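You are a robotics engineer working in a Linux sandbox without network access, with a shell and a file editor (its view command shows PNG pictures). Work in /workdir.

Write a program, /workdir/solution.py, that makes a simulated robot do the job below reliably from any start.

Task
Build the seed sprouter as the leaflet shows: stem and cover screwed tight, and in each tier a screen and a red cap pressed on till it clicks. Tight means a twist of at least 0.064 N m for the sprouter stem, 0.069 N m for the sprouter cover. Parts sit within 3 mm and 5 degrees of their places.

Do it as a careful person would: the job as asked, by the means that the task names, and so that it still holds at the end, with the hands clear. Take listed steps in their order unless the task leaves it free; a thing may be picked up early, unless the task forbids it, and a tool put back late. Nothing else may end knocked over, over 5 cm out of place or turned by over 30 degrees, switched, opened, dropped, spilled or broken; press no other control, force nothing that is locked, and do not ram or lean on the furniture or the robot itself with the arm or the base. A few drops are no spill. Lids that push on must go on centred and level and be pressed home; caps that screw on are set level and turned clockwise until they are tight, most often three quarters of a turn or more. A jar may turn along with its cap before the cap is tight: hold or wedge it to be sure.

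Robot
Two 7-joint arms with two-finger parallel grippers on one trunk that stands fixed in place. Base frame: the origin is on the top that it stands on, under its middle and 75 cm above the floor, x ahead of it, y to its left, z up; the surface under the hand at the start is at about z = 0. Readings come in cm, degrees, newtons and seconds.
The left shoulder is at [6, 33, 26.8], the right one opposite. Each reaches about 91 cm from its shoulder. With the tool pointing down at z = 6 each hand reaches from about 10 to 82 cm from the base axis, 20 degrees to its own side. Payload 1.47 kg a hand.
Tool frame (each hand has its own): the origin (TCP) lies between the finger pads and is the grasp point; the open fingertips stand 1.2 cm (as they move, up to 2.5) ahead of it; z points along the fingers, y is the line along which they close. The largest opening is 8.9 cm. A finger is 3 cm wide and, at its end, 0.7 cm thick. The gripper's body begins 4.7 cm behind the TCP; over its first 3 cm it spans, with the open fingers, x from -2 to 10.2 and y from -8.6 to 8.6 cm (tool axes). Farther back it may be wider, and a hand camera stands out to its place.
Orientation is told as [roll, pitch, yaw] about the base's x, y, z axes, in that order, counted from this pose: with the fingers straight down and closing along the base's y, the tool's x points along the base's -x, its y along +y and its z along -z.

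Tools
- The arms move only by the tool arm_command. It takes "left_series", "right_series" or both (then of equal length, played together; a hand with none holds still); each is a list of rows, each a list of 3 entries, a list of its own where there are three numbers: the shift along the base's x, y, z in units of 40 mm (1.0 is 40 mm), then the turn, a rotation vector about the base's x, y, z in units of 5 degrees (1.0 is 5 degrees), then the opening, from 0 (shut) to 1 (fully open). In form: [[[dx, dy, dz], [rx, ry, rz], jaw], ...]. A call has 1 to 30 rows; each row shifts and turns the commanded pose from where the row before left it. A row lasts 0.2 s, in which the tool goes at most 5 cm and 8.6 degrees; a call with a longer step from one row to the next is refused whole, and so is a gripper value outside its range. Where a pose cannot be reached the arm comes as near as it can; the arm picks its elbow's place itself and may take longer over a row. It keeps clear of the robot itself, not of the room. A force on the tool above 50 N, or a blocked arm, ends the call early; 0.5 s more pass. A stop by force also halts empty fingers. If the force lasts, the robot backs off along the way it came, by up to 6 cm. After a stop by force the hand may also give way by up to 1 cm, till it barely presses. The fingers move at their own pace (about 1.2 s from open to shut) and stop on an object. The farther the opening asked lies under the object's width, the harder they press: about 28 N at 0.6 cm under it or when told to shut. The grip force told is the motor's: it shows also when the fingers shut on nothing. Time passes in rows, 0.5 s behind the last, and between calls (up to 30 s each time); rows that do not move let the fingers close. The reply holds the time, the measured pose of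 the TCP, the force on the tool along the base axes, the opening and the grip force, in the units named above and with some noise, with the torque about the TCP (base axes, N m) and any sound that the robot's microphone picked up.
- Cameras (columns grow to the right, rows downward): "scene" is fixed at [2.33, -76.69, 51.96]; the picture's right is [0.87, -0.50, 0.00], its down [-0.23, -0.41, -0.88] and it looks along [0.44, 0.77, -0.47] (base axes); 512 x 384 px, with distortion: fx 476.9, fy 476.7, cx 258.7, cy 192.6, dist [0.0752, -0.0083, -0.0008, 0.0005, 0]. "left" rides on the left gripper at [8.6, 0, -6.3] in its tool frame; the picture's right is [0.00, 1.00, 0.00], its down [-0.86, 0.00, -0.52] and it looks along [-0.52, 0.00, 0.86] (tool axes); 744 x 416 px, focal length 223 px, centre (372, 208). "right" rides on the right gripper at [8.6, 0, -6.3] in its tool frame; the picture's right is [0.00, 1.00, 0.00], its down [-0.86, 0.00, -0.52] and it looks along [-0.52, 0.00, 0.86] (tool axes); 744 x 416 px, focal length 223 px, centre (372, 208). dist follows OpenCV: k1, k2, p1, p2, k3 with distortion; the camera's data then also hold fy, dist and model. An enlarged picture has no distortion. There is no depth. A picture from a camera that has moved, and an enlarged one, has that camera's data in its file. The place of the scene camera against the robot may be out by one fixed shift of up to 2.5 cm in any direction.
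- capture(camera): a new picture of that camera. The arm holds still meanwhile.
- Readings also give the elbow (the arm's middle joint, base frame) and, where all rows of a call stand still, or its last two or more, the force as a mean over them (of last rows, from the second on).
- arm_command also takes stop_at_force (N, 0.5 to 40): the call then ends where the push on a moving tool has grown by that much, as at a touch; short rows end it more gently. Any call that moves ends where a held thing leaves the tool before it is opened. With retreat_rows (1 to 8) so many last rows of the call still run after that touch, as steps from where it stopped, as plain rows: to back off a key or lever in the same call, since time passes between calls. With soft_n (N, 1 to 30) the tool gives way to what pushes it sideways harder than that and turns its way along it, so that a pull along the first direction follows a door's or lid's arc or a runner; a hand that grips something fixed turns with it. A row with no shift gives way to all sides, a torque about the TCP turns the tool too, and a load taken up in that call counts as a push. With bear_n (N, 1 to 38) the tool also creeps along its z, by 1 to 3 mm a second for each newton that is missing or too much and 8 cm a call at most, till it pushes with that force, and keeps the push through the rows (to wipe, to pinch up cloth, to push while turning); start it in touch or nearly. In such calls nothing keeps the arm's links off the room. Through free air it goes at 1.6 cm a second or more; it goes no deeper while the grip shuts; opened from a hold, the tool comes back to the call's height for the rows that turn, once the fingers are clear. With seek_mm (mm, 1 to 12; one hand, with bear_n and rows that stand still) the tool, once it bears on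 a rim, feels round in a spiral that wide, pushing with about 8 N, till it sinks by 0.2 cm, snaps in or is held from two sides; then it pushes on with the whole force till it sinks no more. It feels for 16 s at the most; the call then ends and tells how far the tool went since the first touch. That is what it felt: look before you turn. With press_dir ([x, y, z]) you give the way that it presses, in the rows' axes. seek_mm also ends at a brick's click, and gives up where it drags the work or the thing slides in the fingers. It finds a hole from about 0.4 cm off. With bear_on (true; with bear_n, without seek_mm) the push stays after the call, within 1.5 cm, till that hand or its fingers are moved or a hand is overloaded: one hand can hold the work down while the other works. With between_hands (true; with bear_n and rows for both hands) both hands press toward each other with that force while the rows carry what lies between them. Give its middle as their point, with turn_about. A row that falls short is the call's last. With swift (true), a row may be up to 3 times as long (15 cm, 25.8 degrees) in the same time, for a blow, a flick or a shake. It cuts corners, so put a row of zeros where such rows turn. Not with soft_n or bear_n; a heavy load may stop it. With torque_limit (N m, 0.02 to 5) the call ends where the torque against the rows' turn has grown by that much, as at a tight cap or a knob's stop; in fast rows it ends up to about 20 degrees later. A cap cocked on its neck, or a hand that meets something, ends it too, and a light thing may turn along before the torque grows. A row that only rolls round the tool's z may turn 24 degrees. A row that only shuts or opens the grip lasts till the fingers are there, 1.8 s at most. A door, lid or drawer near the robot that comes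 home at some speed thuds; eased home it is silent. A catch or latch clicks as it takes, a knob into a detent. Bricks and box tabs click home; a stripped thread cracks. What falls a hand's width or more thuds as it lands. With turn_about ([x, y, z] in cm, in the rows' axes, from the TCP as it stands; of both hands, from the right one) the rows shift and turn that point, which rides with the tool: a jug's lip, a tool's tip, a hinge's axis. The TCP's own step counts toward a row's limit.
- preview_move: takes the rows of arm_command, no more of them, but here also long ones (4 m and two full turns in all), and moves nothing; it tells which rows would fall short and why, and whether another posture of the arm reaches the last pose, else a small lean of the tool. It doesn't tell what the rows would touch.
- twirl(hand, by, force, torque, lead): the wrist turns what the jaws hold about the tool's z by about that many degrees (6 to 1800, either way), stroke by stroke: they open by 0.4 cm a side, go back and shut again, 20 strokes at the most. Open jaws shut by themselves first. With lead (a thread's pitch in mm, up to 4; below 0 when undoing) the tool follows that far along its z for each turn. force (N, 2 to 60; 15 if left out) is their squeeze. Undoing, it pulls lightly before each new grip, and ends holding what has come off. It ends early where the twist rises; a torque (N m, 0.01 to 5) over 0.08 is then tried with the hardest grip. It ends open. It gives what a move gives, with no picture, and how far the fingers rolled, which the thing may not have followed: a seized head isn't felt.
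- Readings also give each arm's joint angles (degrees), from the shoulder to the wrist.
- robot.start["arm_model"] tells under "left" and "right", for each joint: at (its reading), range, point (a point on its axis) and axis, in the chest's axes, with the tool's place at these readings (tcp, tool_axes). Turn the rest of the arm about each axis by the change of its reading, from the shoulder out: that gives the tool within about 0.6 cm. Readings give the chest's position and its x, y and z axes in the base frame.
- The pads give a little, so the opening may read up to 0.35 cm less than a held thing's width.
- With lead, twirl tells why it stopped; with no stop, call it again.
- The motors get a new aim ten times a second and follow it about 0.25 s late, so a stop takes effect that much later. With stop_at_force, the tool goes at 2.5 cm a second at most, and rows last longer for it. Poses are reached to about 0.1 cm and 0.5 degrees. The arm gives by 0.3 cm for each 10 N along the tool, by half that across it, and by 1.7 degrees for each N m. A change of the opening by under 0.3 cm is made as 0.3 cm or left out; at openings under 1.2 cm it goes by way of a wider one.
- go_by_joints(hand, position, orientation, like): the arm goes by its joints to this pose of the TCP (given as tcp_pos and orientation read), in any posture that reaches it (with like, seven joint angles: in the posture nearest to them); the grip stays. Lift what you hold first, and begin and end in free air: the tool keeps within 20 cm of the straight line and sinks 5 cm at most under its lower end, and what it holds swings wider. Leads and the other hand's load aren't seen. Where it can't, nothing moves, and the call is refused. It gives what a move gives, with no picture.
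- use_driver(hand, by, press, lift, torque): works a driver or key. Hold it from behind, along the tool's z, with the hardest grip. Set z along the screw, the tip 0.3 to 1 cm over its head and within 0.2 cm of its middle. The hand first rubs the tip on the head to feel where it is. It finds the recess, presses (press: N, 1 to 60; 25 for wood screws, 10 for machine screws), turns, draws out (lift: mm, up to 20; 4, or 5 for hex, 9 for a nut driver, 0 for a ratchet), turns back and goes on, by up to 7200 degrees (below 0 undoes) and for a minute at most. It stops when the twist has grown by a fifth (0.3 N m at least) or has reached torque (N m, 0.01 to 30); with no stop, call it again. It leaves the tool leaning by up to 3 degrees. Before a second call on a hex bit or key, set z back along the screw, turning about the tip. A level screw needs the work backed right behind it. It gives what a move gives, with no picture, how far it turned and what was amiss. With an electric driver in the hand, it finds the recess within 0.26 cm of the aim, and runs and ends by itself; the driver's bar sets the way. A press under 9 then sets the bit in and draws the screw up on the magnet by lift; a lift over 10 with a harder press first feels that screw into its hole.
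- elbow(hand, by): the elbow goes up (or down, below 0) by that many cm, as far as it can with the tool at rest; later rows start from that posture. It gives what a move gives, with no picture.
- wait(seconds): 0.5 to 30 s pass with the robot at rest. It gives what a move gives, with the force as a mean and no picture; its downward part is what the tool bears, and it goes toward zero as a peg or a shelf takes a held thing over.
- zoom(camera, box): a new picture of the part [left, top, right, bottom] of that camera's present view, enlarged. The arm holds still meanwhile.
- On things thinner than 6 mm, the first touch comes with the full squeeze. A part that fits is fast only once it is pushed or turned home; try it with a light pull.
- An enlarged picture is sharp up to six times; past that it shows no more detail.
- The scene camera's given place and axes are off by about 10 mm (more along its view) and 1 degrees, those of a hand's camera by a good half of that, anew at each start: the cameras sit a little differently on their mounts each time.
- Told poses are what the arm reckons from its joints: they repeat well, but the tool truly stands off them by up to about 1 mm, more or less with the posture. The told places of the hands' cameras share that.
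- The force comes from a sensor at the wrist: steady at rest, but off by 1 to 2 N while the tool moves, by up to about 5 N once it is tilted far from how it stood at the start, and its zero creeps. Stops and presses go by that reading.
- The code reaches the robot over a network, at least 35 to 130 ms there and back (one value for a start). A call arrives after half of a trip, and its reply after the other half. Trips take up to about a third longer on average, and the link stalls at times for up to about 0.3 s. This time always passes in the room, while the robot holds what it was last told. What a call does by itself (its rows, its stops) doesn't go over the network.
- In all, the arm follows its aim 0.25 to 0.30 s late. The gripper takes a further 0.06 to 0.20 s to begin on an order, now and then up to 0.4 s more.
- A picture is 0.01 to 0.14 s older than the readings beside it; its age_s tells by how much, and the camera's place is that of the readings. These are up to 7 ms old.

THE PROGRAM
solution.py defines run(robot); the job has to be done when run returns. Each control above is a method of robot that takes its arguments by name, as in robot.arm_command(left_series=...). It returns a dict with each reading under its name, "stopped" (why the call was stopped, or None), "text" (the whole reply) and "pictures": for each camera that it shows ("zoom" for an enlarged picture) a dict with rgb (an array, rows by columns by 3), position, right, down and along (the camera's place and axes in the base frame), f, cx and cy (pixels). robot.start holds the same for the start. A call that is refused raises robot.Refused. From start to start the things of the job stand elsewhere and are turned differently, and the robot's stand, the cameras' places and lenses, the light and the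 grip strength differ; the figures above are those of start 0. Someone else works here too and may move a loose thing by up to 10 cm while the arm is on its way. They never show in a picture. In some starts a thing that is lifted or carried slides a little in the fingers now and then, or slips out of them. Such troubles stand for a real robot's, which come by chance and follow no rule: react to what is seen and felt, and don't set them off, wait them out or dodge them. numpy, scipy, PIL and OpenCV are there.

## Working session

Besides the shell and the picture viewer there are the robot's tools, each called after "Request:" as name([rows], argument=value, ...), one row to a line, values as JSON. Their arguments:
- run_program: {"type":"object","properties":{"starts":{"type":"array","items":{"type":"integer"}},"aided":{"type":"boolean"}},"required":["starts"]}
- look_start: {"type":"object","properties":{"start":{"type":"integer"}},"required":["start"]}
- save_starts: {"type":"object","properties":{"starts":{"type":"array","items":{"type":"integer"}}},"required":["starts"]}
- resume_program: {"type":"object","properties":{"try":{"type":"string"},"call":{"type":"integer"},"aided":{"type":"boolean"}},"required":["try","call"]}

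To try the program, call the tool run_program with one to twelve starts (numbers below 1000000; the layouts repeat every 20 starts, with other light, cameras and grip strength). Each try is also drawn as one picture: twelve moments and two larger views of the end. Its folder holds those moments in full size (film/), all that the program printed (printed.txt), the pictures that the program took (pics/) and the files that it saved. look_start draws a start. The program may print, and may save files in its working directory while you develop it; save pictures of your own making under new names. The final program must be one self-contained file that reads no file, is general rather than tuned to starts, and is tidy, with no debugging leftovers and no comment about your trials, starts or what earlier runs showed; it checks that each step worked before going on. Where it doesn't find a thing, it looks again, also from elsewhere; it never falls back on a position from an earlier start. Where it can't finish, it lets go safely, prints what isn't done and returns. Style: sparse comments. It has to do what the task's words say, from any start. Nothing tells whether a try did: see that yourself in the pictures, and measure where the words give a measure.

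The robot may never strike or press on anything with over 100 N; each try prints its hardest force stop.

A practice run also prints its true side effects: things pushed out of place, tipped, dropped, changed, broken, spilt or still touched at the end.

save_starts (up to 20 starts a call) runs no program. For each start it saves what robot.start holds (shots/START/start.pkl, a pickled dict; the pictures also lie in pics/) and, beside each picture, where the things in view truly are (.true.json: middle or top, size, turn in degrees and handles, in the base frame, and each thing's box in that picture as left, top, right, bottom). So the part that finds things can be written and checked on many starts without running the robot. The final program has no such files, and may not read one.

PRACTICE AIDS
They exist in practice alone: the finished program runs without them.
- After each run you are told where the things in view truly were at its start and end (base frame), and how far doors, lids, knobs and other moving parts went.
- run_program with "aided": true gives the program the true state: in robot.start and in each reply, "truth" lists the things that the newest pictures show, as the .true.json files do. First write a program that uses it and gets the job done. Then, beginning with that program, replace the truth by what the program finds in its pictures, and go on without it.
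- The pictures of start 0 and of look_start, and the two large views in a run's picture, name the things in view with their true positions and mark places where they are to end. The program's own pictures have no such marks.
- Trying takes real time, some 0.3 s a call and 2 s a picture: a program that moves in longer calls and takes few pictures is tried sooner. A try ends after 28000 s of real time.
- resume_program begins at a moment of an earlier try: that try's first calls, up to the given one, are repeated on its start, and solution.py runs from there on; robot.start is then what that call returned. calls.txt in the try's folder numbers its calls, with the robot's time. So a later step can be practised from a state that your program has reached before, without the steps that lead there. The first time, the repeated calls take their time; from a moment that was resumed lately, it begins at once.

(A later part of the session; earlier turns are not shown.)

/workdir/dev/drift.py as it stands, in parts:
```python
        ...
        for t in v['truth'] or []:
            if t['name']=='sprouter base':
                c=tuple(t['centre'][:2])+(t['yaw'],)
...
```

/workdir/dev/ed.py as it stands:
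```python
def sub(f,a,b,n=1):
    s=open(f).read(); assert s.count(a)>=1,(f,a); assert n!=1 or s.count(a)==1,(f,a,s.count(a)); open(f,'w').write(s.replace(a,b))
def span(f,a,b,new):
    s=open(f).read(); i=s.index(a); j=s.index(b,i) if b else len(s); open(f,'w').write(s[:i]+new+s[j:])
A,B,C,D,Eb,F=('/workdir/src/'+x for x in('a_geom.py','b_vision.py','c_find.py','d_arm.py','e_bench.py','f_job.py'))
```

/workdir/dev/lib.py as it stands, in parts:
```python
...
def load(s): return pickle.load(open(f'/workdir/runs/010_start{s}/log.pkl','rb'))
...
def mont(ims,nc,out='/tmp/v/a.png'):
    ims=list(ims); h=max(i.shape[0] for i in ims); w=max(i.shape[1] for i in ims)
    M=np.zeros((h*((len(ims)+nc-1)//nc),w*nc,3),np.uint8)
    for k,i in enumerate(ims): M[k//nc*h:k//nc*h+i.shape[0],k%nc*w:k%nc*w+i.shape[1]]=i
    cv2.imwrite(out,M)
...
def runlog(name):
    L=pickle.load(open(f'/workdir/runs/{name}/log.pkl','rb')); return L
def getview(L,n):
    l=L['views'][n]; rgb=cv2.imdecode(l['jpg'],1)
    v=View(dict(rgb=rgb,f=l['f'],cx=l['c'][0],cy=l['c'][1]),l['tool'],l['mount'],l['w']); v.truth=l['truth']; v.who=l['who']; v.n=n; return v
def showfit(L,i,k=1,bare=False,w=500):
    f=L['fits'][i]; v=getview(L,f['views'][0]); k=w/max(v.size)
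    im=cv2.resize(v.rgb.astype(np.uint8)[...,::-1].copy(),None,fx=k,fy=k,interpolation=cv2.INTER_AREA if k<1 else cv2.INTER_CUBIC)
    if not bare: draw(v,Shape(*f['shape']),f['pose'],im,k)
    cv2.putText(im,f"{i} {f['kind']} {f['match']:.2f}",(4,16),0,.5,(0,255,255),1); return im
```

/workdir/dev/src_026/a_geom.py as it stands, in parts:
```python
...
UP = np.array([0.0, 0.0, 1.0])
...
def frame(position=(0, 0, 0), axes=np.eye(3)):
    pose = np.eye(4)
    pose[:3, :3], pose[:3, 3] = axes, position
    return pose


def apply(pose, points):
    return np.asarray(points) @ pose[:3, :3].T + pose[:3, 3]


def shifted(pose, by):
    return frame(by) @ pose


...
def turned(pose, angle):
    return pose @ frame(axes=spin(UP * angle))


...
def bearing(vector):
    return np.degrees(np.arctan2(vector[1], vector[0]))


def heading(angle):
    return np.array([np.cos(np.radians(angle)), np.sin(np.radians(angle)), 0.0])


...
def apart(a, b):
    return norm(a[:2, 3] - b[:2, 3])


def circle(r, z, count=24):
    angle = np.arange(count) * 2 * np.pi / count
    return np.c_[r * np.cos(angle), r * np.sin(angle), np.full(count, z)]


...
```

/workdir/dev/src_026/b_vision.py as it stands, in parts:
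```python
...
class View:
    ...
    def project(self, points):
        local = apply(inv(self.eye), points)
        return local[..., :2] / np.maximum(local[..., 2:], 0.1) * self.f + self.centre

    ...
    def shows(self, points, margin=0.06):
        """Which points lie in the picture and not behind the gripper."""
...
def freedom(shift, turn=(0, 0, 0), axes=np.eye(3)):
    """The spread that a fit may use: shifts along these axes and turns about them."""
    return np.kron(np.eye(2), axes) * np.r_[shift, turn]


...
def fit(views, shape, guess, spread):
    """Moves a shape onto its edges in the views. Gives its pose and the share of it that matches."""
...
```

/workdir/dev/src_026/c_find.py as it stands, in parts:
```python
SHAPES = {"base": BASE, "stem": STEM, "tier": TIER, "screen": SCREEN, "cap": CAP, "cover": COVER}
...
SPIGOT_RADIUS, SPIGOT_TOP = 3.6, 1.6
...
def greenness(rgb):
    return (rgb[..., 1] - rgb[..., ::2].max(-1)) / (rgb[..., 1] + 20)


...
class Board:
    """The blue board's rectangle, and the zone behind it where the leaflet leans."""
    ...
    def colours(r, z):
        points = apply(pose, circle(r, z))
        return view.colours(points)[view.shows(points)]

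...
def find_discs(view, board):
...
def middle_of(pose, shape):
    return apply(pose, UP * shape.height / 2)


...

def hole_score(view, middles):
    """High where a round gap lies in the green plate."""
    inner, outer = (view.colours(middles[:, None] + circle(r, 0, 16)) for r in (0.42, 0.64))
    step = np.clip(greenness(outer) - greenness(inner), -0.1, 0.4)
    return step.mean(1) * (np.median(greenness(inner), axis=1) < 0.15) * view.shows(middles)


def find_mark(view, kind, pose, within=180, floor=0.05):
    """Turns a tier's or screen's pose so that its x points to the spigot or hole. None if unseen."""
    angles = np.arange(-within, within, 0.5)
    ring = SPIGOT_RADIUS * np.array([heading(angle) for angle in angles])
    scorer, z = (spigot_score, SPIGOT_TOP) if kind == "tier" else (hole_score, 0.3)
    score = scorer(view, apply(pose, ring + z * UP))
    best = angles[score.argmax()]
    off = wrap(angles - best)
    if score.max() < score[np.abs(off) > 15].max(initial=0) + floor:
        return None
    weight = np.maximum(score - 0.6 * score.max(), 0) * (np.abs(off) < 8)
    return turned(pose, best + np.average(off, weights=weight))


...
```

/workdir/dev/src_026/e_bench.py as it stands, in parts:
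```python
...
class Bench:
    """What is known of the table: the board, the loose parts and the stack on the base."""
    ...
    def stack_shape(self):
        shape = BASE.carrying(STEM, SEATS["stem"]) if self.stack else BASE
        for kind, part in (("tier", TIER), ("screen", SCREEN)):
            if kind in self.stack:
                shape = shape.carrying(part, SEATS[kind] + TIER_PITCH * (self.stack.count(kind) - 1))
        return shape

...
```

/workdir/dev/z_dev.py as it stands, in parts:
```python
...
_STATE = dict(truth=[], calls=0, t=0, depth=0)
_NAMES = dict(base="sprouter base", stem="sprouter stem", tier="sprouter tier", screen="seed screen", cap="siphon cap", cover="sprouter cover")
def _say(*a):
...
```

```bash
cd /workdir; grep -E "INJECT|== |TROUBLE|find_parts|FIT|find_mark" runs/028_start48/dev.txt | tail -48 | cut -c1-220 | head -24; echo; grep -E "INJECT|== |TROUBLE|find_parts|FIT|find_mark|locate_cap" runs/028_start52/dev.txt | tail -42 | cut -c1-220 | head -20; cat dev/lib.py | head -60
```

```text
 517 1073.3 == insert left
 521 1080.2 FIT 72 sight_stack stack v [110] m 0.60 d [ 0.12  0.06 -0.02] turn 0.2 err [ 0.08  0.   -0.05] true [30.1, 0.1, 3.0] yaw -90.0 tilt 0
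 523 1085.3 FIT 73 in_hand tier v [111] m 0.82 d [ 0.04  0.   -0.05] turn 0.2 err [ 0.12  0.03 -0.03] true [30.1, 0.1, 17.0] yaw -90.0 tilt 0
 523 1085.3   -> find_mark tier v 111 dir 179.1
 527 1094.9 == on_stack tier left
 531 1100.7 FIT 74 sight_stack stack v [112] m 0.54 d [ 0.18 -0.08  0.18] turn 0.8 err [ 0.22 -0.06  0.13] true [30.1, 0.1, 3.0] yaw -90.0 tilt 0
 532 1100.7 FIT 75 on_stack tier v [113] m 0.74 d [-0.02  0.02 -0.15] turn 0.3 err [ 0.02 -0.04 -0.02] true [30.2, 0.1, 11.4] yaw -90.0 tilt 0
 532 1100.7   -> find_mark tier v 113 dir 179.9
 532 1100.7 == add screen
 535 1105.9 FIT 76 inspect screen v [114] m 0.83 d [ 0.02 -0.06  0.02] turn 1.4 err [-0.04 -0.04  0.1 ] true [40.1, -30.3, 2.0] yaw -161.0 tilt 0
 535 1105.9   -> find_mark None
 535 1105.9 == clear_hands
 545 1119.8 == take_stock
 545 1119.8   -> find_parts (array([30.07,  0.01,  1.18]), {'stem': [], 'tier': [[54.5, 29.1]], 'screen': [[40.1, -30.3]], 'cap': [[30.5, -26.8]], 'cover': [[19.9, 14.1]]})
 547 1128.5 FIT 77 inspect screen v [119] m 0.82 d [ 0.01 -0.02  0.06] turn 1.5 err [-0.02 -0.02  0.13] true [40.1, -30.3, 2.0] yaw -161.0 tilt 0
 547 1128.5   -> find_mark None
 547 1128.5 == clear_hands
 557 1141.7 == take_stock
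 557 1141.7   -> find_parts (array([30.08,  0.08,  1.36]), {'stem': [], 'tier': [], 'screen': [[40.0, -30.3]], 'cap': [[30.5, -26.8], [64.3, 31.0]], 'cover': [[19.8, 14.1]]})
 559 1149.3 FIT 78 inspect screen v [124] m 0.83 d [ 0.11  0.03 -0.02] turn 1.5 err [-0.01  0.01  0.11] true [40.1, -30.3, 2.0] yaw -161.0 tilt 0
 559 1149.3   -> find_mark None
 559 1149.3 == clear_hands
 569 1164.4 == take_stock
 569 1164.4   -> find_parts (array([27.53,  2.03,  1.18]), {'stem': [], 'tier': [[54.6, 29.3]], 'screen': [[40.1, -30.3]], 'cap': [[30.5, -26.8]], 'cover': [[19.8, 14.3]]})

 548 1141.5 FIT 81 on_stack screen v [119] m 0.87 d [ 0.02 -0.02  0.04] turn 0.6 err [ 0.04 -0.03  0.  ] true [35.3, -0.1, 11.3] yaw -89.0 tilt 0
 548 1141.5 FIT 82 on_stack screen v [119] m 0.70 d [-0.02  0.   -1.03] turn 1.2 err [0.01 0.03 0.23] true [35.3, -0.1, 11.3] yaw -89.0 tilt 0
 548 1141.5   -> find_mark screen v 119 dir 181.1
 548 1141.5 == add cap
 552 1147.9   -> locate_cap v [120, 121] lean 90 dir 161.4 err [ 0.01 -0.01 -0.04] true [18.1, -25.3, 1.1] yaw 175.0 tilt 135
 552 1147.9 == pick right cap
 556 1163.4 FIT 83 pick cap v [122] m 0.26 d [-0.15  0.26 -0.01] turn 4.0 err [-0.11  0.32 -0.05] true [18.1, -25.3, 1.1] yaw 175.0 tilt 135
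 556 1163.4 TROUBLE pick the cap is not where it was expected
 556 1163.4 == clear_hands
 568 1181.7 == take_stock
 568 1181.7   -> find_parts (array([35.41, -2.7 ,  0.31]), {'stem': [], 'tier': [], 'screen': [[32.1, 5.5], [38.1, 4.9]], 'cap': [[18.1, -25.5]], 'cover': [[22.9, 14.6]]})
 572 1190.9   -> locate_cap None
 572 1190.9 == clear_hands
 582 1206.5 == take_stock
 582 1206.5   -> find_parts (array([35.41,  0.04,  1.08]), {'stem': [], 'tier': [], 'screen': [], 'cap': [[18.2, -25.4]], 'cover': [[22.9, 14.6]]})
 586 1218.1   -> locate_cap None
 586 1218.1 == clear_hands
 596 1232.5 == take_stock
 596 1232.5   -> find_parts (array([33.52,  2.53,  0.44]), {'stem': [], 'tier': [], 'screen': [], 'cap': [[18.1, -25.5]], 'cover': [[22.8, 14.6]]})
 600 1243.0   -> locate_cap v [139, 140] lean 90 dir 160.0 err [ 0.   -0.08  0.01] true [18.1, -25.3, 1.1] yaw 175.0 tilt 135
import pickle,sys,glob,time,os
exec(''.join(open(f).read() for f in sorted(glob.glob('/workdir/src/[a-c]_*.py'))))
np.set_printoptions(precision=3,suppress=True,linewidth=170)
STARTS=[0,2,4,6,7,8,9,11,12,13,16,17]
def load(s): return pickle.load(open(f'/workdir/runs/010_start{s}/log.pkl','rb'))
def mkview(l,mount=CAMERA,off=None):
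    p=l['pic']; R=np.array([p['right'],p['down'],p['along']]).T@inv(CAMERA[:3,:3]); R=Rotation.from_matrix(R).as_matrix()
    pos=l['pose'][0] if off is None else p['position']-off-R@CAMERA[:3,3]
    return View(p,frame(pos,R),mount,l.get('w',8.9))
def draw(v,shape,pose,im=None,k=1):
    if im is None: im=cv2.resize(v.rgb.astype(np.uint8)[...,::-1].copy(),None,fx=k,fy=k,interpolation=cv2.INTER_CUBIC)
    e=Edges(v,shape,pose,3)
    if len(e.points):
        for uv,w in zip(e.pixels,e.matched()[1]):
            cv2.circle(im,tuple(int(a) for a in ((uv+.5)*k-.5)*16),int(1.3*16),(255,0,255) if w>.3 else (255,200,0),-1,cv2.LINE_AA,4)
    return im
def mont(ims,nc,out='/tmp/v/a.png'):
    ims=list(ims); h=max(i.shape[0] for i in ims); w=max(i.shape[1] for i in ims)
    M=np.zeros((h*((len(ims)+nc-1)//nc),w*nc,3),np.uint8)
    for k,i in enumerate(ims): M[k//nc*h:k//nc*h+i.shape[0],k%nc*w:k%nc*w+i.shape[1]]=i
    cv2.imwrite(out,M)
def offs(L,h): return np.mean([l['pic']['position']-mkview(l).eye[:3,3] for l in L[:-1] if l['h']==h],0)
def rzfit(items,circ,reach=3,its=4,fix=None):
    # items: (view,pose,rings); refine one circle (r,z)
    r,z=circ
    for it in range(its):
        A=[];b=[];W=[]
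        for v,pose,rings in items:
            e=Edges(v,Shape([(r,z)],rings=rings),pose,reach)
            if not len(e.points): continue
            o,w=e.matched(reach/2 if it<2 else 1); J=e.jacobian(pose[:3,3])[:,:3]@pose[:3,:3]
            rad=unit(apply(inv(pose),e.points)*[1,1,0]); A.append(np.c_[(J*rad).sum(1),J[:,2]]); b.append(o); W.append(w)
        A,b,W=map(np.concatenate,(A,b,W)); reg=np.diag([1e9 if fix=='r' else 1,1e9 if fix=='z' else 1])
        d=np.linalg.solve(A.T*W@A+reg,A.T*W@b); r+=d[0]; z+=d[1]
    return round(float(r),3),round(float(z),3),'share',round(float(W.mean()),2),'n',len(W),'rms',round(float(np.sqrt((W*(b-A@d)**2).sum()/W.sum())),2)
if os.path.exists('/workdir/dev/mounts.pkl'): MOUNT=pickle.load(open('/workdir/dev/mounts.pkl','rb'))
def looks(kind):
    for s in STARTS:
        for l in load(s):
            if l['name'].startswith(kind+'_'): yield s,l,mkview(l,*MOUNT[s,l['h']])
def runlog(name):
    L=pickle.load(open(f'/workdir/runs/{name}/log.pkl','rb')); return L
def getview(L,n):
    l=L['views'][n]; rgb=cv2.imdecode(l['jpg'],1)
    v=View(dict(rgb=rgb,f=l['f'],cx=l['c'][0],cy=l['c'][1]),l['tool'],l['mount'],l['w']); v.truth=l['truth']; v.who=l['who']; v.n=n; return v
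def showfit(L,i,k=1,bare=False,w=500):
    f=L['fits'][i]; v=getview(L,f['views'][0]); k=w/max(v.size)
    im=cv2.resize(v.rgb.astype(np.uint8)[...,::-1].copy(),None,fx=k,fy=k,interpolation=cv2.INTER_AREA if k<1 else cv2.INTER_CUBIC)
    if not bare: draw(v,Shape(*f['shape']),f['pose'],im,k)
    cv2.putText(im,f"{i} {f['kind']} {f['match']:.2f}",(4,16),0,.5,(0,255,255),1); return im
```

```bash
cd /workdir; grep -E "INJECT|== |TROUBLE|find_parts|FIT|find_mark" runs/028_start43/dev.txt | awk '/INJECT \(.over., .screen/{f=1} f' | cut -c1-250 | head -22; grep -l "the base is not where" runs/02*/printed.txt
python3 - <<'E'
exec(open('dev/lib.py').read())
L=runlog('028_start48'); M=runlog('028_start52')
def im(v,w=420):
    k=w/max(v.size); return cv2.resize(v.rgb.astype(np.uint8)[...,::-1].copy(),None,fx=k,fy=k,interpolation=cv2.INTER_AREA if k<1 else cv2.INTER_CUBIC)
mont([showfit(L,76,bare=True,w=420),im(getview(M,120)),im(getview(M,122))],3)
seen=None
for l in M['views']:
    c=[(t['centre'],t['tilt']) for t in l['truth'] if t['name']=='siphon cap' and t['centre'][1]<-20]
    if c and c!=seen: print(l['call'],c); seen=c
E
```

```text
 375  786.3 INJECT ('over', 'screen', 1)
 379  791.5 TROUBLE insert injected slip
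 379  791.5 == clear_hands
 390  808.4 == take_stock
 390  808.4   -> find_parts (array([35.12, -0.04,  1.03]), {'stem': [], 'tier': [[47.7, 32.3]], 'screen': [[49.5, -28.9]], 'cap': [[30.2, -18.9], [21.9, -11.7]], 'cover': [[32.5, 15.4]]})
 390  808.4 == on_stack screen
 392  816.8 FIT 56 sight_stack stack v [87] m 0.52 d [ 0.05  0.08 -0.18] turn 0.1 err [ 0.06 -0.06 -0.05] true [35.1, 0.1, 3.0] yaw -90.0 tilt 0
 393  816.8 FIT 57 on_stack screen v [88] m 0.48 d [-0.13 -0.01 -0.1 ] turn 0.6 err [-0.17  0.04  2.83] true [35.2, 0.0, 5.3] yaw -89.0 tilt 0
 393  816.8 FIT 58 on_stack screen v [88] m 0.85 d [0.08 0.22 1.42] turn 0.4 err [ 0.03 -0.05 -0.04] true [35.2, 0.3, 11.0] yaw -90.0 tilt 0
 393  816.8   -> find_mark screen v 88 dir 180.3
 393  816.8 == pick right screen
 397  825.1 FIT 59 pick screen v [89] m 0.76 d [0.01 0.   0.01] turn 0.5 err [ 0.05 -0.04 -0.03] true [35.2, 0.3, 11.0] yaw -90.0 tilt 0
 397  825.1   -> find_mark screen v 89 dir 180.2
 401  831.6 == insert right
 405  838.0 FIT 60 sight_stack stack v [90] m 0.46 d [ 0.03 -0.03  0.02] turn 0.1 err [ 0.08 -0.09 -0.03] true [35.1, 0.1, 3.0] yaw -90.0 tilt 0
 405  838.0   -> find_mark tier v 90 dir 178.5
 407  843.1 FIT 61 in_hand screen v [91] m 0.83 d [ 0.02 -0.01  0.07] turn 0.3 err [-0.   -0.04 -0.02] true [35.2, 0.0, 16.7] yaw -92.0 tilt 0
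 407  843.1   -> find_mark screen v 91 dir 178.1
 412  855.8 == on_stack screen right
 416  861.4 FIT 62 sight_stack stack v [92] m 0.49 d [ 0.01  0.02 -0.04] turn 0.1 err [ 0.07 -0.06 -0.06] true [35.1, 0.1, 3.0] yaw -90.0 tilt 0
 417  861.4 FIT 63 on_stack screen v [93] m 0.80 d [ 0.1  -0.02  0.04] turn 0.7 err [ 0.06  0.01 -0.03] true [35.2, 0.0, 8.3] yaw -92.0 tilt 0
 417  861.4 FIT 64 on_stack screen v [93] m 0.80 d [ 0.1  -0.02 -1.25] turn 0.7 err [ 0.06  0.01 -0.03] true [35.2, 0.0, 8.3] yaw -92.0 tilt 0
runs/021_start33/printed.txt
3 [([25.4, -26.1, 1.7], 90)]
49 [([25.3, -26.0, 1.7], 90)]
89 [([25.4, -26.0, 1.7], 90)]
224 [([25.4, -26.0, 1.7], 90), ([18.1, -25.3, 1.1], 135)]
395 [([18.1, -25.3, 1.1], 135)]
```

View /tmp/v/a.png

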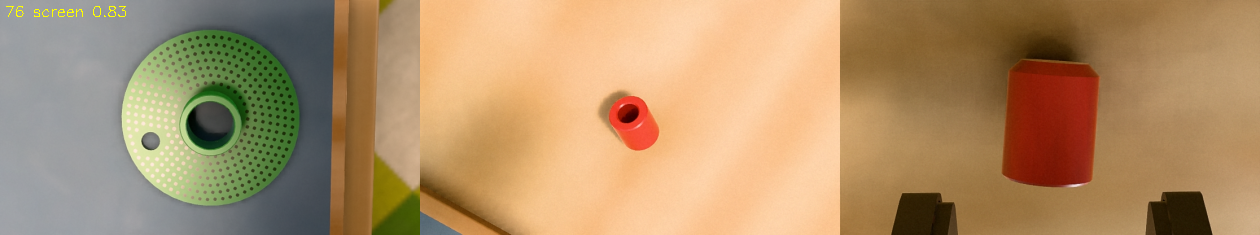

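```bash
cd /workdir; grep -E "INJECT|== |TROUBLE|find_parts|FIT|find_mark" runs/028_start43/dev.txt | awk '/INJECT \(.over., .cap/{f=1} f' | cut -c1-250 | head -14; grep -B6 "TROUBLE.*the base is not where" runs/021_start33/dev.txt | cut -c1-200
python3 - <<'E'
exec(open('dev/lib.py').read())
L=runlog('028_start48'); f=L['fits'][76]; v=getview(L,f['views'][0]); pose=f['pose']
angles=np.arange(-180,180,0.5); ring=SPIGOT_RADIUS*np.array([heading(a) for a in angles]); mid=apply(pose,ring+.3*UP)
s=hole_score(v,mid); print(s[::12].round(2), s.max(), angles[s.argmax()])
for a in (angles[s.argmax()],):
    m=apply(pose,SPIGOT_RADIUS*heading(a)+.3*UP)
    for r in (0.42,.64): c=v.colours(m+circle(r,0,16)); print(c.mean(0),greenness(c).round(2))
print(v.size)
E
```

```text
 449  936.8 INJECT ('over', 'cap', 1)
 453  941.8 TROUBLE insert injected slip
 453  941.8 == clear_hands
 465  960.7 == take_stock
 465  960.7   -> find_parts (array([35.15,  0.04,  0.83]), {'stem': [], 'tier': [[47.7, 32.2]], 'screen': [[49.5, -28.9]], 'cap': [[30.2, -18.9]], 'cover': [[32.5, 15.4]]})
 465  960.7 == on_stack cap
 468  970.7 FIT 68 sight_stack stack v [103] m 0.54 d [ 0.01 -0.04  0.07] turn 0.3 err [ 0.05 -0.09 -0.01] true [35.1, 0.1, 3.0] yaw -90.0 tilt 0
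 469  970.7 FIT 69 on_stack cap v [104] m 0.31 d [-0.38  0.13 -0.3 ] turn 1.1 err [-0.44  0.38  2.7 ] true [31.6, -0.1, 5.5] yaw 116.0 tilt 0
 473  975.2 == pick left cap
 477  986.2 FIT 70 pick cap v [107] m 0.68 d [-0.03 -0.08  0.  ] turn 0.2 err [-0.06 -0.03 -0.09] true [32.2, 3.0, 8.3] yaw -38.0 tilt 88
 481  997.5 == put_down left
 492 1021.1 == pick left cap
 496 1032.8 FIT 71 pick cap v [110] m 0.56 d [-0.05  0.02 -0.02] turn 0.1 err [-0.02  0.04 -0.03] true [46.1, 9.5, 2.3] yaw 4.0 tilt 89
 498 1036.8 TROUBLE pick the left hand met something on its way
 757 1697.0   l arm_c 5  [36.22 -0.75 19.92] [ 0.1 -0.3 15. ] F [-0.2  1.  -9.8] w 2.96
 757 1697.0 == insert left
 758 1698.2   l arm_c 3  [36.22 -0.72 22.98] [ 0.1 -0.3 15. ] F [-0.4  0.3 -9.9] w 2.96
 759 1703.2   l go_by 0  [28.97 -5.92 22.97] [  -0.2   -0.2 -138.5] F [ -0.4   0.7 -10.1] w 2.96 q [ 54.  -3.   5. 120.   0.  63. 100.]
 760 1705.4   l arm_c 3 {'stop_at_force': 7} [28.95 -5.89 19.53] [  -0.2   -0.2 -138.6] F [-0.2  0.3 -9.8] w 2.96
 761 1705.4 FIT 90 sight_stack stack v [109] m 0.13 d [-0.55 -0.16  0.09] turn 0.1 err [ 5.96  5.39 -2.53] true [28.9, -5.8, 5.6] yaw 116.0 tilt 0
 761 1705.4 TROUBLE insert the base is not where it was expected
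[ 0.    0.01  0.   -0.    0.   -0.   -0.   -0.   -0.   -0.   -0.    0.    0.   -0.   -0.   -0.   -0.   -0.   -0.   -0.   -0.    0.   -0.    0.   -0.   -0.   -0.   -0.
 -0.   -0.    0.    0.    0.   -0.    0.   -0.   -0.02 -0.02 -0.03 -0.01  0.01  0.    0.    0.   -0.01 -0.01 -0.02 -0.01  0.02 -0.01  0.    0.01  0.01 -0.   -0.01 -0.01
 -0.02 -0.03 -0.02  0.  ] 0.025661148 52.0
[180.937 192.491 136.236] [ 0.1   0.12  0.12  0.11  0.1  -0.01 -0.05  0.09 -0.05 -0.01  0.1   0.09 -0.    0.11  0.12 -0.09]
[177.032 190.234 133.139] [ 0.13 -0.03  0.11 -0.08  0.1   0.09  0.09  0.07  0.08  0.08 -0.11  0.1   0.11 -0.05  0.13  0.13]
[744 416]
```

```bash
cd /workdir; sed -n '/^ 473  975.2 == pick/,/^ 492 /p' runs/028_start43/dev.txt | cut -c1-170 | head -24
python3 - <<'E'
exec(open('dev/lib.py').read())
L=runlog('028_start48'); f=L['fits'][76]; v=getview(L,f['views'][0]); pose=f['pose']
print(pose)
im=showfit(L,76,w=744)
for a in np.arange(0,360,30):
    m=apply(pose,SPIGOT_RADIUS*heading(a)+.3*UP); uv=v.project(m); cv2.putText(im,str(a),tuple(int(x) for x in uv),0,.35,(0,0,255),1)
M=runlog('028_start43')
mont([im,showfit(M,70,w=500)],2)
E
```

```text
 473  975.2 == pick left cap
 474  979.7   l go_by 0  [32.81  4.52 23.01] [   0.2   -0.2 -122.6] F [-0.3 -0.8  0. ] w 8.86 q [ 41. -15.   6. 132.   2.  62. 103.]
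 475  981.5   l arm_c 1  [32.8   4.52 23.01] [   0.2   -0.2 -122.7] F [-0.2 -0.7  0.1] w 2.62
 476  986.2   l arm_c 6 {'stop_at_force': 7} [32.77  4.51 13.12] [   0.2   -0.1 -122.6] F [-0.2 -0.6  0.1] w 2.62
 477  986.2 FIT 70 pick cap v [107] m 0.68 d [-0.03 -0.08  0.  ] turn 0.2 err [-0.06 -0.03 -0.09] true [32.2, 3.0, 8.3] yaw -38.0 tilt 88
 478  987.3   l arm_c 2  [32.78  4.51 13.14] [   0.2   -0.2 -122.6] F [-0.2 -0.6  0.1] w 2.62
 479  990.3   l arm_c 12 {'stop_at_force': 7} [32.75  4.51 10.12] [   0.1   -0.1 -123.1] F [-0.1 -0.6 -0.1] w 2.62
 480  995.9   l arm_c 1  [32.69  4.38 10.13] [   0.    -0.2 -123.6] F [-2.3 -2.5  0.2] w 1.96
 481  997.5   l arm_c 5  [32.73  4.41 13.04] [   0.    -0.2 -123.6] F [-1.8 -3.4 -1.8] w 1.99
 481  997.5 == put_down left
 482  999.1   l arm_c 5  [32.85  4.47 23.05] [   0.1   -0.1 -123.1] F [ 0.  -0.6 -1. ] w 1.93
 483 1000.2   l go_by 0  [45.84 11.22 22.97] [ -0.1   0.  -89.6] F [-0.2 -0.8 -0.8] w 1.93 q [ 28.  -3.   1. 120.   0.  63. 119.]
 484 1008.2   l arm_c 10 {'stop_at_force': 7} [45.76 11.09  5.06] [ -0.1   0.  -89.9] F [ 0.  -0.6 -0.5] w 1.93
 485 1010.6   l arm_c 17 {'stop_at_force': 4} [45.82 11.13  4.14] [ -0.1   0.  -89.9] F [-0.4 -0.5  0.5] w 1.93 >> TOUCH9
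 486 1011.8   l arm_c 1  [45.81 11.14  4.14] [ -0.1   0.  -89.9] F [-0.1 -0.6  0.2] w 3.08
 487 1014.2   l arm_c 9  [45.75 11.19 23.  ] [ -0.1   0.  -89.9] F [-0.2 -0.6 -0.1] w 3.08
 488 1017.9   l go_by 0  [47.2  14.01 22.98] [  0.   22.2 149.9] F [ 0.4 -0.2  0.1] w 3.08 q [-20. -22.  43. 140.  30.  37. -28.]
 489 1019.7   l arm_c 1  [47.2  14.01 22.98] [  0.   22.2 150. ] F [ 0.4 -0.2  0. ] w 8.89
 491 1021.1   l arm_c 4  [42.18  5.28 23.01] [ -0.1  22.2 149.9] F [ 0.5 -0.1  0. ] w 8.89
 492 1021.1   -> locate_cap v [108, 109] lean 90 dir 96.7 err [ 0.03  0.02 -0.01] true [46.1, 9.5, 2.3] yaw 4.0 tilt 89
[[  1.      0.     -0.01   40.074]
 [ -0.      1.      0.001 -30.345]
 [  0.01   -0.001   1.      1.015]
 [  0.      0.      0.      1.   ]]
```

View /tmp/v/a.png

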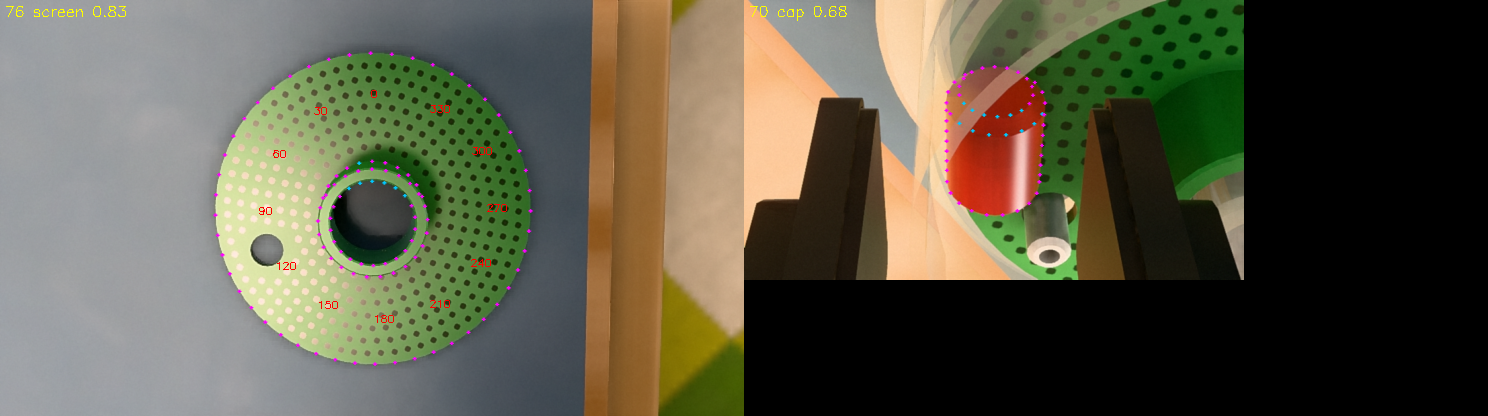

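```bash
cd /workdir; cat > dev/marks.py <<'E'
exec(open('/workdir/dev/lib.py').read())
D=[]
for d in sorted(glob.glob('/workdir/runs/0*/log.pkl')):
    name=d.split('/')[-2]
    try: L=pickle.load(open(d,'rb')); L['fits']
    except Exception: continue
    for i,f in enumerate(L['fits']):
        if f['kind'] in('screen','tier') and f['match']>.3:
            l=L['views'][f['views'][0]]
            c=middle_of(f['pose'],SHAPES[f['kind']])
            ts=[t for t in l['truth'] or [] if t['name']=={'screen':'seed screen','tier':'sprouter tier'}[f['kind']]]
            if not ts: continue
            t=min(ts,key=lambda t:norm(c-t['centre']))
            if norm(c-t['centre'])>.35: continue
            who=[w for w in f['who'] if w in('inspect','pick','in_hand','on_stack')][-1]
            D.append(dict(run=name,i=i,kind=f['kind'],who=who,l=l,pose=f['pose'],dir=t['yaw']+270))
pickle.dump(D,open('/tmp/marks.pkl','wb'))
import collections; print(collections.Counter((d['kind'],d['who']) for d in D), len({d['run'].split('_')[1] for d in D}))
E
python3 dev/marks.py
cat > dev/marks2.py <<'E'
exec(open('/workdir/dev/lib.py').read())
D=pickle.load(open('/tmp/marks.pkl','rb'))
for d in D: d['v']=getview(dict(views=[d['l']]),0)
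angles=np.arange(-180,180,0.5); RING=SPIGOT_RADIUS*np.array([heading(a) for a in angles])
def ev(kind,scorer,worst=4):
    z=.3 if kind=='screen' else SPIGOT_TOP
    for who in ('inspect','pick','in_hand','on_stack'):
        R=[]
        for k,d in enumerate(D):
            if d['kind']!=kind or d['who']!=who: continue
            pose=turned(d['pose'],d['dir']-bearing(d['pose'][:3,0]))
            s=scorer(d['v'],apply(pose,RING+z*UP))
            if who in('pick','in_hand'): s=np.where(np.abs(angles)<25,s,0)
            near=np.abs(angles)<6; far=np.abs(angles)>15
            best=angles[near][s[near].argmax()]; off=angles-best
            w=np.maximum(s-.6*s[near].max(),0)*(np.abs(off)<8)+1e-9
            R.append((s[near].max()-max(s[far].max(),0),s[near].max(),best+np.average(off,weights=w),k))
        R=np.array(sorted(R))
        print(kind,who,len(R),'margin pct',np.percentile(R[:,0],[0,2,10,50]).round(2),'err sd %.2f max %.1f'%(R[:,2].std(),np.abs(R[:,2]).max()),'worst',[(int(r[3]),round(r[0],2),round(r[1],2)) for r in R[:worst]])
E
python3 - <<'E'
exec(open('/workdir/dev/marks2.py').read())
ev('screen',hole_score); ev('tier',spigot_score)
def h2(view,middles,q=25):
    inner, outer = (view.colours(middles[:, None] + circle(r, 0, 16)) for r in (0.42, 0.64))
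    step=norm(outer-inner,axis=-1)/(norm(outer+inner,axis=-1)/2+30)
    return np.percentile(step,q,axis=1)*view.shows(middles)
ev('screen',h2)
E
```

```text
Traceback (most recent call last):
  File "/workdir/dev/marks.py", line 15, in <module>
    who=[w for w in f['who'] if w in('inspect','pick','in_hand','on_stack')][-1]
        ~~~~~~~~~~~~~~~~~~~~~~~~~~~~~~~~~~~~~~~~~~~~~~~~~~~~~~~~~~~~~~~~~~~~^^^^
IndexError: list index out of range
Traceback (most recent call last):
  File "<stdin>", line 1, in <module>
  File "<string>", line 3, in <module>
TypeError: tuple indices must be integers or slices, not str
```

```bash
cd /workdir; sed -i "s/who=\[w for w in f\['who'\] if w in('inspect','pick','in_hand','on_stack')\]\[-1\]/who=(['x']+[w for w in f['who'] if w in('inspect','pick','in_hand','on_stack')])[-1]/" dev/marks.py; python3 dev/marks.py
python3 - <<'E'
exec(open('/workdir/dev/marks2.py').read())
ev('screen',hole_score); ev('tier',spigot_score)
def h2(view,middles,q=25):
    inner, outer = (view.colours(middles[:, None] + circle(r, 0, 16)) for r in (0.42, 0.64))
    step=norm(outer-inner,axis=-1)/(norm(outer+inner,axis=-1)/2+30)
    return np.percentile(step,q,axis=1)*view.shows(middles)
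ev('screen',h2)
E
```

```text
Counter({('screen', 'on_stack'): 106, ('tier', 'inspect'): 92, ('tier', 'pick'): 91, ('screen', 'inspect'): 87, ('tier', 'in_hand'): 81, ('tier', 'on_stack'): 76, ('screen', 'pick'): 71, ('screen', 'in_hand'): 63, ('tier', 'x'): 1, ('screen', 'x'): 1}) 22bash:  6662 Killed                     python3 - <<'E'
exec(open('/workdir/dev/marks2.py').read())
ev('screen',hole_score); ev('tier',spigot_score)
def h2(view,middles,q=25):
    inner, outer = (view.colours(middles[:, None] + circle(r, 0, 16)) for r in (0.42, 0.64))
    step=norm(outer-inner,axis=-1)/(norm(outer+inner,axis=-1)/2+30)
    return np.percentile(step,q,axis=1)*view.shows(middles)
ev('screen',h2)
E
```

```bash
cd /workdir; free -g | head -2; sed -i "/^for d in D: d\['v'\]/d; s/scorer(d\['v'\],/scorer(getview(dict(views=[d['l']]),0),/" dev/marks2.py
python3 - <<'E'
exec(open('/workdir/dev/marks2.py').read())
ev('screen',hole_score); ev('tier',spigot_score)
def h2(view,middles,q=25):
    inner, outer = (view.colours(middles[:, None] + circle(r, 0, 16)) for r in (0.42, 0.64))
    step=norm(outer-inner,axis=-1)/(norm(outer+inner,axis=-1)/2+30)
    return np.percentile(step,q,axis=1)*view.shows(middles)
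ev('screen',h2)
E
```

```text
               total        used        free      shared  buff/cache   available
Mem:               3           0           3           0           0           3
screen inspect 87 margin pct [-0.01 -0.01  0.08  0.2 ] err sd 0.60 max 2.3 worst [(632, np.float64(-0.01), np.float64(0.02)), (633, np.float64(-0.01), np.float64(0.02)), (635, np.float64(-0.01), np.float64(0.02)), (630, np.float64(-0.0), np.float64(0.02))]
screen pick 71 margin pct [0.1  0.11 0.17 0.32] err sd 0.36 max 1.1 worst [(612, np.float64(0.1), np.float64(0.12)), (610, np.float64(0.11), np.float64(0.13)), (39, np.float64(0.12), np.float64(0.13)), (48, np.float64(0.13), np.float64(0.14))]
screen in_hand 63 margin pct [0.16 0.19 0.21 0.27] err sd 0.32 max 1.1 worst [(506, np.float64(0.16), np.float64(0.17)), (434, np.float64(0.19), np.float64(0.19)), (515, np.float64(0.19), np.float64(0.2)), (382, np.float64(0.2), np.float64(0.22))]
screen on_stack 106 margin pct [0.19 0.19 0.23 0.27] err sd 0.36 max 1.0 worst [(15, np.float64(0.19), np.float64(0.2)), (272, np.float64(0.19), np.float64(0.21)), (271, np.float64(0.19), np.float64(0.21)), (649, np.float64(0.2), np.float64(0.23))]
tier inspect 92 margin pct [0.22 0.28 0.35 0.51] err sd 0.30 max 1.0 worst [(253, np.float64(0.22), np.float64(0.23)), (509, np.float64(0.28), np.float64(0.31)), (660, np.float64(0.28), np.float64(0.34)), (224, np.float64(0.31), np.float64(0.34))]
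tier pick 91 margin pct [0.24 0.34 0.39 0.5 ] err sd 0.35 max 1.2 worst [(510, np.float64(0.24), np.float64(0.29)), (661, np.float64(0.32), np.float64(0.32)), (429, np.float64(0.34), np.float64(0.36)), (593, np.float64(0.35), np.float64(0.36))]
tier in_hand 81 margin pct [0.12 0.12 0.17 0.32] err sd 0.47 max 1.2 worst [(176, np.float64(0.12), np.float64(0.12)), (179, np.float64(0.12), np.float64(0.12)), (188, np.float64(0.12), np.float64(0.12)), (185, np.float64(0.13), np.float64(0.13))]
tier on_stack 76 margin pct [0.43 0.43 0.47 0.57] err sd 0.34 max 0.7 worst [(217, np.float64(0.43), np.float64(0.45)), (303, np.float64(0.43), np.float64(0.45)), (112, np.float64(0.43), np.float64(0.45)), (232, np.float64(0.45), np.float64(0.46))]
screen inspect 87 margin pct [0.13 0.15 0.29 0.35] err sd 0.28 max 0.7 worst [(643, np.float64(0.13), np.float64(0.26)), (246, np.float64(0.14), np.float64(0.22)), (645, np.float64(0.16), np.float64(0.26)), (513, np.float64(0.2), np.float64(0.27))]
screen pick 71 margin pct [0.18 0.21 0.28 0.36] err sd 0.27 max 0.6 worst [(599, np.float64(0.18), np.float64(0.22)), (644, np.float64(0.2), np.float64(0.24)), (646, np.float64(0.22), np.float64(0.26)), (127, np.float64(0.26), np.float64(0.3))]
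screen in_hand 63 margin pct [0.06 0.06 0.08 0.12] err sd 0.33 max 0.9 worst [(600, np.float64(0.06), np.float64(0.1)), (434, np.float64(0.06), np.float64(0.09)), (49, np.float64(0.06), np.float64(0.1)), (382, np.float64(0.06), np.float64(0.1))]
screen on_stack 106 margin pct [0.09 0.12 0.18 0.29] err sd 0.58 max 1.7 worst [(15, np.float64(0.09), np.float64(0.17)), (648, np.float64(0.12), np.float64(0.2)), (472, np.float64(0.12), np.float64(0.2)), (649, np.float64(0.12), np.float64(0.2))]
```

```bash
cd /workdir; sed -i "s/round(r\[0\],2),round(r\[1\],2)/round(float(r[0]),2),round(float(r[1]),2)/" dev/marks2.py
python3 - <<'E'
exec(open('/workdir/dev/marks2.py').read())
def h3(view,middles,k=1):
    inner, outer = (view.colours(middles[:, None] + circle(r, 0, 16)) for r in (0.42, 0.64))
    greener = np.clip(greenness(outer) - greenness(inner), -0.1, 0.4).mean(1)
    contrast = np.percentile(norm(outer - inner, axis=-1) / (norm(outer + inner, axis=-1) / 2 + 30), 25, axis=1)
    return (greener + k*contrast) * (np.median(greenness(inner), axis=1) < 0.15) * view.shows(middles)
ev('screen',h3); ev('screen',lambda v,m:h3(v,m,.5))
E
```

```text
screen inspect 87 margin pct [0.43 0.43 0.45 0.61] err sd 0.28 max 0.7 worst [(448, 0.43, 0.51), (56, 0.43, 0.5), (65, 0.43, 0.51), (62, 0.43, 0.51)]
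screen pick 71 margin pct [0.5  0.51 0.56 0.66] err sd 0.27 max 0.6 worst [(599, 0.5, 0.54), (39, 0.51, 0.54), (48, 0.51, 0.54), (610, 0.51, 0.55)]
screen in_hand 63 margin pct [0.26 0.27 0.31 0.42] err sd 0.28 max 0.9 worst [(382, 0.26, 0.31), (600, 0.27, 0.32), (506, 0.28, 0.3), (434, 0.28, 0.28)]
screen on_stack 106 margin pct [0.27 0.31 0.43 0.59] err sd 0.43 max 1.1 worst [(15, 0.27, 0.34), (649, 0.3, 0.38), (648, 0.3, 0.38), (41, 0.37, 0.45)]
screen inspect 87 margin pct [0.22 0.22 0.26 0.41] err sd 0.29 max 0.8 worst [(633, 0.22, 0.26), (636, 0.22, 0.26), (635, 0.23, 0.27), (634, 0.23, 0.27)]
screen pick 71 margin pct [0.31 0.31 0.39 0.48] err sd 0.29 max 0.7 worst [(39, 0.31, 0.33), (612, 0.31, 0.33), (610, 0.31, 0.34), (48, 0.32, 0.34)]
screen in_hand 63 margin pct [0.22 0.23 0.26 0.35] err sd 0.29 max 1.0 worst [(506, 0.22, 0.24), (382, 0.23, 0.26), (434, 0.23, 0.23), (600, 0.24, 0.27)]
screen on_stack 106 margin pct [0.23 0.26 0.31 0.43] err sd 0.40 max 0.9 worst [(15, 0.23, 0.27), (649, 0.25, 0.3), (648, 0.25, 0.3), (41, 0.29, 0.34)]
```

```bash
cd /workdir; python3 - <<'E'
exec(open('dev/ed.py').read())
span(C,'def hole_score','def find_mark','''def hole_score(view, middles):
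    """High where a round gap lies in the green plate, which glare may bleach."""
    inner, outer = (view.colours(middles[:, None] + circle(r, 0, 16)) for r in (0.42, 0.64))
    greener = np.clip(greenness(outer) - greenness(inner), -0.1, 0.4).mean(1)
    contrast = np.percentile(norm(outer - inner, axis=-1) / (norm(outer + inner, axis=-1) / 2 + 30), 25, axis=1)
    return (greener + contrast) * (np.median(greenness(inner), axis=1) < 0.15) * view.shows(middles)


''')
E
cat > dev/sweeps.py <<'E'
exec(open('/workdir/dev/lib.py').read())
exec(open('/workdir/src/e_bench.py').read())
def sweeps(pats):
    for pat in pats:
      for d in sorted(glob.glob(f'/workdir/runs/{pat}/log.pkl')):
        name=d.split('/')[-2]; L=pickle.load(open(d,'rb'))
        ns=[n for n,l in enumerate(L['views']) if 'sweep' in l['who']]
        mounts={}
        for l in L['views']: mounts[l['arm']]=l['mount']
        for k in range(0,len(ns)-3,4):
            vs=[getview(L,n) for n in ns[k:k+4]]
            for v,n in zip(vs,ns[k:k+4]): v.mount=mounts[L['views'][n]['arm']]
            T={}
            for v in vs:
                for t in v.truth or []: T[t['name'],tuple(np.round(t['centre']))]=t
            T=list(T.values())
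            b=next((t for l in L['views'][:ns[k+3]+1][::-1] for t in l['truth'] or [] if t['name']=='sprouter base'),None)
            if b is None: continue
            base=frame([*b['centre'][:2],.9])
            on=lambda nm:sum(t['name']==nm and norm(np.subtract(t['centre'][:2],base[:2,3]))<1 for t in T)
            bench=Bench(Board(vs),base)
            bench.stack=['stem']*on('sprouter stem')+['tier']*min(3,on('sprouter tier'))+['screen']*min(3,on('seed screen'))
            if bench.stack and 'stem' not in bench.stack: bench.stack.append('stem')
            yield name,k//4,vs,bench,T
E
time python3 - <<'E'
exec(open('/workdir/dev/sweeps.py').read())
for name,k,vs,bench,T in sweeps(['028_start48','028_start52']):
    if k in(1,3,5,9,11,12,13,14): continue
    shape=bench.stack_shape()
    def rate(g):
        F=[fit([v],shape,frame([*g[:2,3],.9]),freedom((.3,.3,.1),(.3,.3,0))) for v in vs if v.shows(g[:3,3]+circle(4,3)).mean()>.9]
        return [round(m,2) for p,m in F]
    c=sorted([(m,p) for v in vs for kd,p,m in find_discs(v,bench.board) if kd=='base'],key=lambda a:-a[0])
    print(name,k,len(bench.stack),'true',rate(bench.base),'off',rate(shifted(bench.base,[1.5,1.5,0])),rate(shifted(bench.base,[-4,5,0])),[(round(m,2),round(float(apart(p,bench.base)),1),rate(p)) for m,p in c[:4]])
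E
```

```text
028_start48 0 0 true [0.72, 0.72] off [0.27, 0.26] [0.25, 0.18] [(0.72, 0.1, [0.72, 0.72]), (0.72, 0.1, [0.72, 0.72]), (0.31, 33.8, [0.31]), (0.24, 2.1, [0.26, 0.24])]
028_start48 2 2 true [0.61, 0.61] off [0.34, 0.29] [0.25, 0.19] [(0.72, 0.1, [0.61, 0.61]), (0.71, 0.1, [0.61, 0.61]), (0.31, 33.8, [0.25]), (0.2, 40.9, [0.2])]
028_start48 4 4 true [0.62, 0.61] off [0.42, 0.35] [0.26, 0.28] [(0.65, 0.1, [0.62, 0.61]), (0.63, 0.1, [0.62, 0.61]), (0.55, 2.2, [0.42, 0.4]), (0.51, 2.3, [0.41, 0.37])]
028_start48 6 5 true [0.69, 0.67] off [0.5, 0.48] [0.28, 0.38] [(0.68, 0.2, [0.69, 0.67]), (0.68, 2.3, [0.55, 0.45]), (0.67, 2.3, [0.49, 0.54]), (0.65, 0.1, [0.69, 0.67])]
028_start48 7 6 true [0.67, 0.64] off [0.47, 0.44] [0.26, 0.29] [(0.64, 0.1, [0.67, 0.64]), (0.62, 2.1, [0.51, 0.43]), (0.61, 0.1, [0.67, 0.64]), (0.6, 2.1, [0.45, 0.5])]
028_start48 8 6 true [0.64, 0.66] off [0.39, 0.48] [0.31, 0.32] [(0.6, 0.0, [0.64, 0.66]), (0.59, 2.4, [0.45, 0.48]), (0.59, 2.3, [0.47, 0.44]), (0.58, 0.1, [0.64, 0.66])]
028_start48 10 6 true [0.66, 0.66] off [0.46, 0.45] [0.25, 0.33] [(0.62, 0.1, [0.66, 0.65]), (0.61, 0.1, [0.66, 0.65]), (0.61, 2.1, [0.47, 0.44]), (0.59, 2.3, [0.41, 0.51])]
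028_start52 0 0 true [0.74, 0.75] off [0.27, 0.31] [0.19, 0.29] [(0.75, 0.2, [0.74, 0.75]), (0.74, 0.0, [0.74, 0.75]), (0.34, 20.8, [0.33, 0.29]), (0.31, 40.3, [0.31])]
028_start52 2 2 true [0.63, 0.64] off [0.36, 0.32] [0.24, 0.26] [(0.76, 0.1, [0.63, 0.64]), (0.72, 0.0, [0.63, 0.64]), (0.33, 19.6, [0.23]), (0.33, 40.3, [0.28])]
028_start52 4 4 true [0.64, 0.64] off [0.4, 0.4] [0.27, 0.31] [(0.68, 0.1, [0.64, 0.64]), (0.66, 0.1, [0.64, 0.64]), (0.58, 2.2, [0.42, 0.44]), (0.56, 2.1, [0.42, 0.44])]
028_start52 6 5 true [0.64, 0.7] off [0.47, 0.53] [0.31, 0.35] [(0.69, 0.2, [0.64, 0.7]), (0.68, 2.0, [0.5, 0.57]), (0.65, 0.1, [0.64, 0.7]), (0.64, 2.0, [0.55, 0.53])]
028_start52 7 7 true [0.67, 0.7] off [0.46, 0.57] [0.27, 0.44] [(0.68, 2.6, [0.62, 0.51]), (0.67, 0.2, [0.67, 0.7]), (0.62, 0.1, [0.67, 0.7]), (0.28, 38.8, [0.26])]
028_start52 8 7 true [0.69, 0.68] off [0.46, 0.55] [0.35, 0.41] [(0.64, 0.3, [0.69, 0.68]), (0.62, 0.1, [0.69, 0.68]), (0.25, 35.7, [0.22]), (0.24, 34.2, [0.21])]
028_start52 10 7 true [0.68, 0.71] off [0.47, 0.59] [0.27, 0.45] [(0.68, 2.5, [0.62, 0.53]), (0.68, 0.2, [0.68, 0.71]), (0.63, 0.2, [0.68, 0.71]), (0.28, 38.8, [0.26])]
real	2m21.475s
user	4m21.059s
sys	0m0.875s
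```

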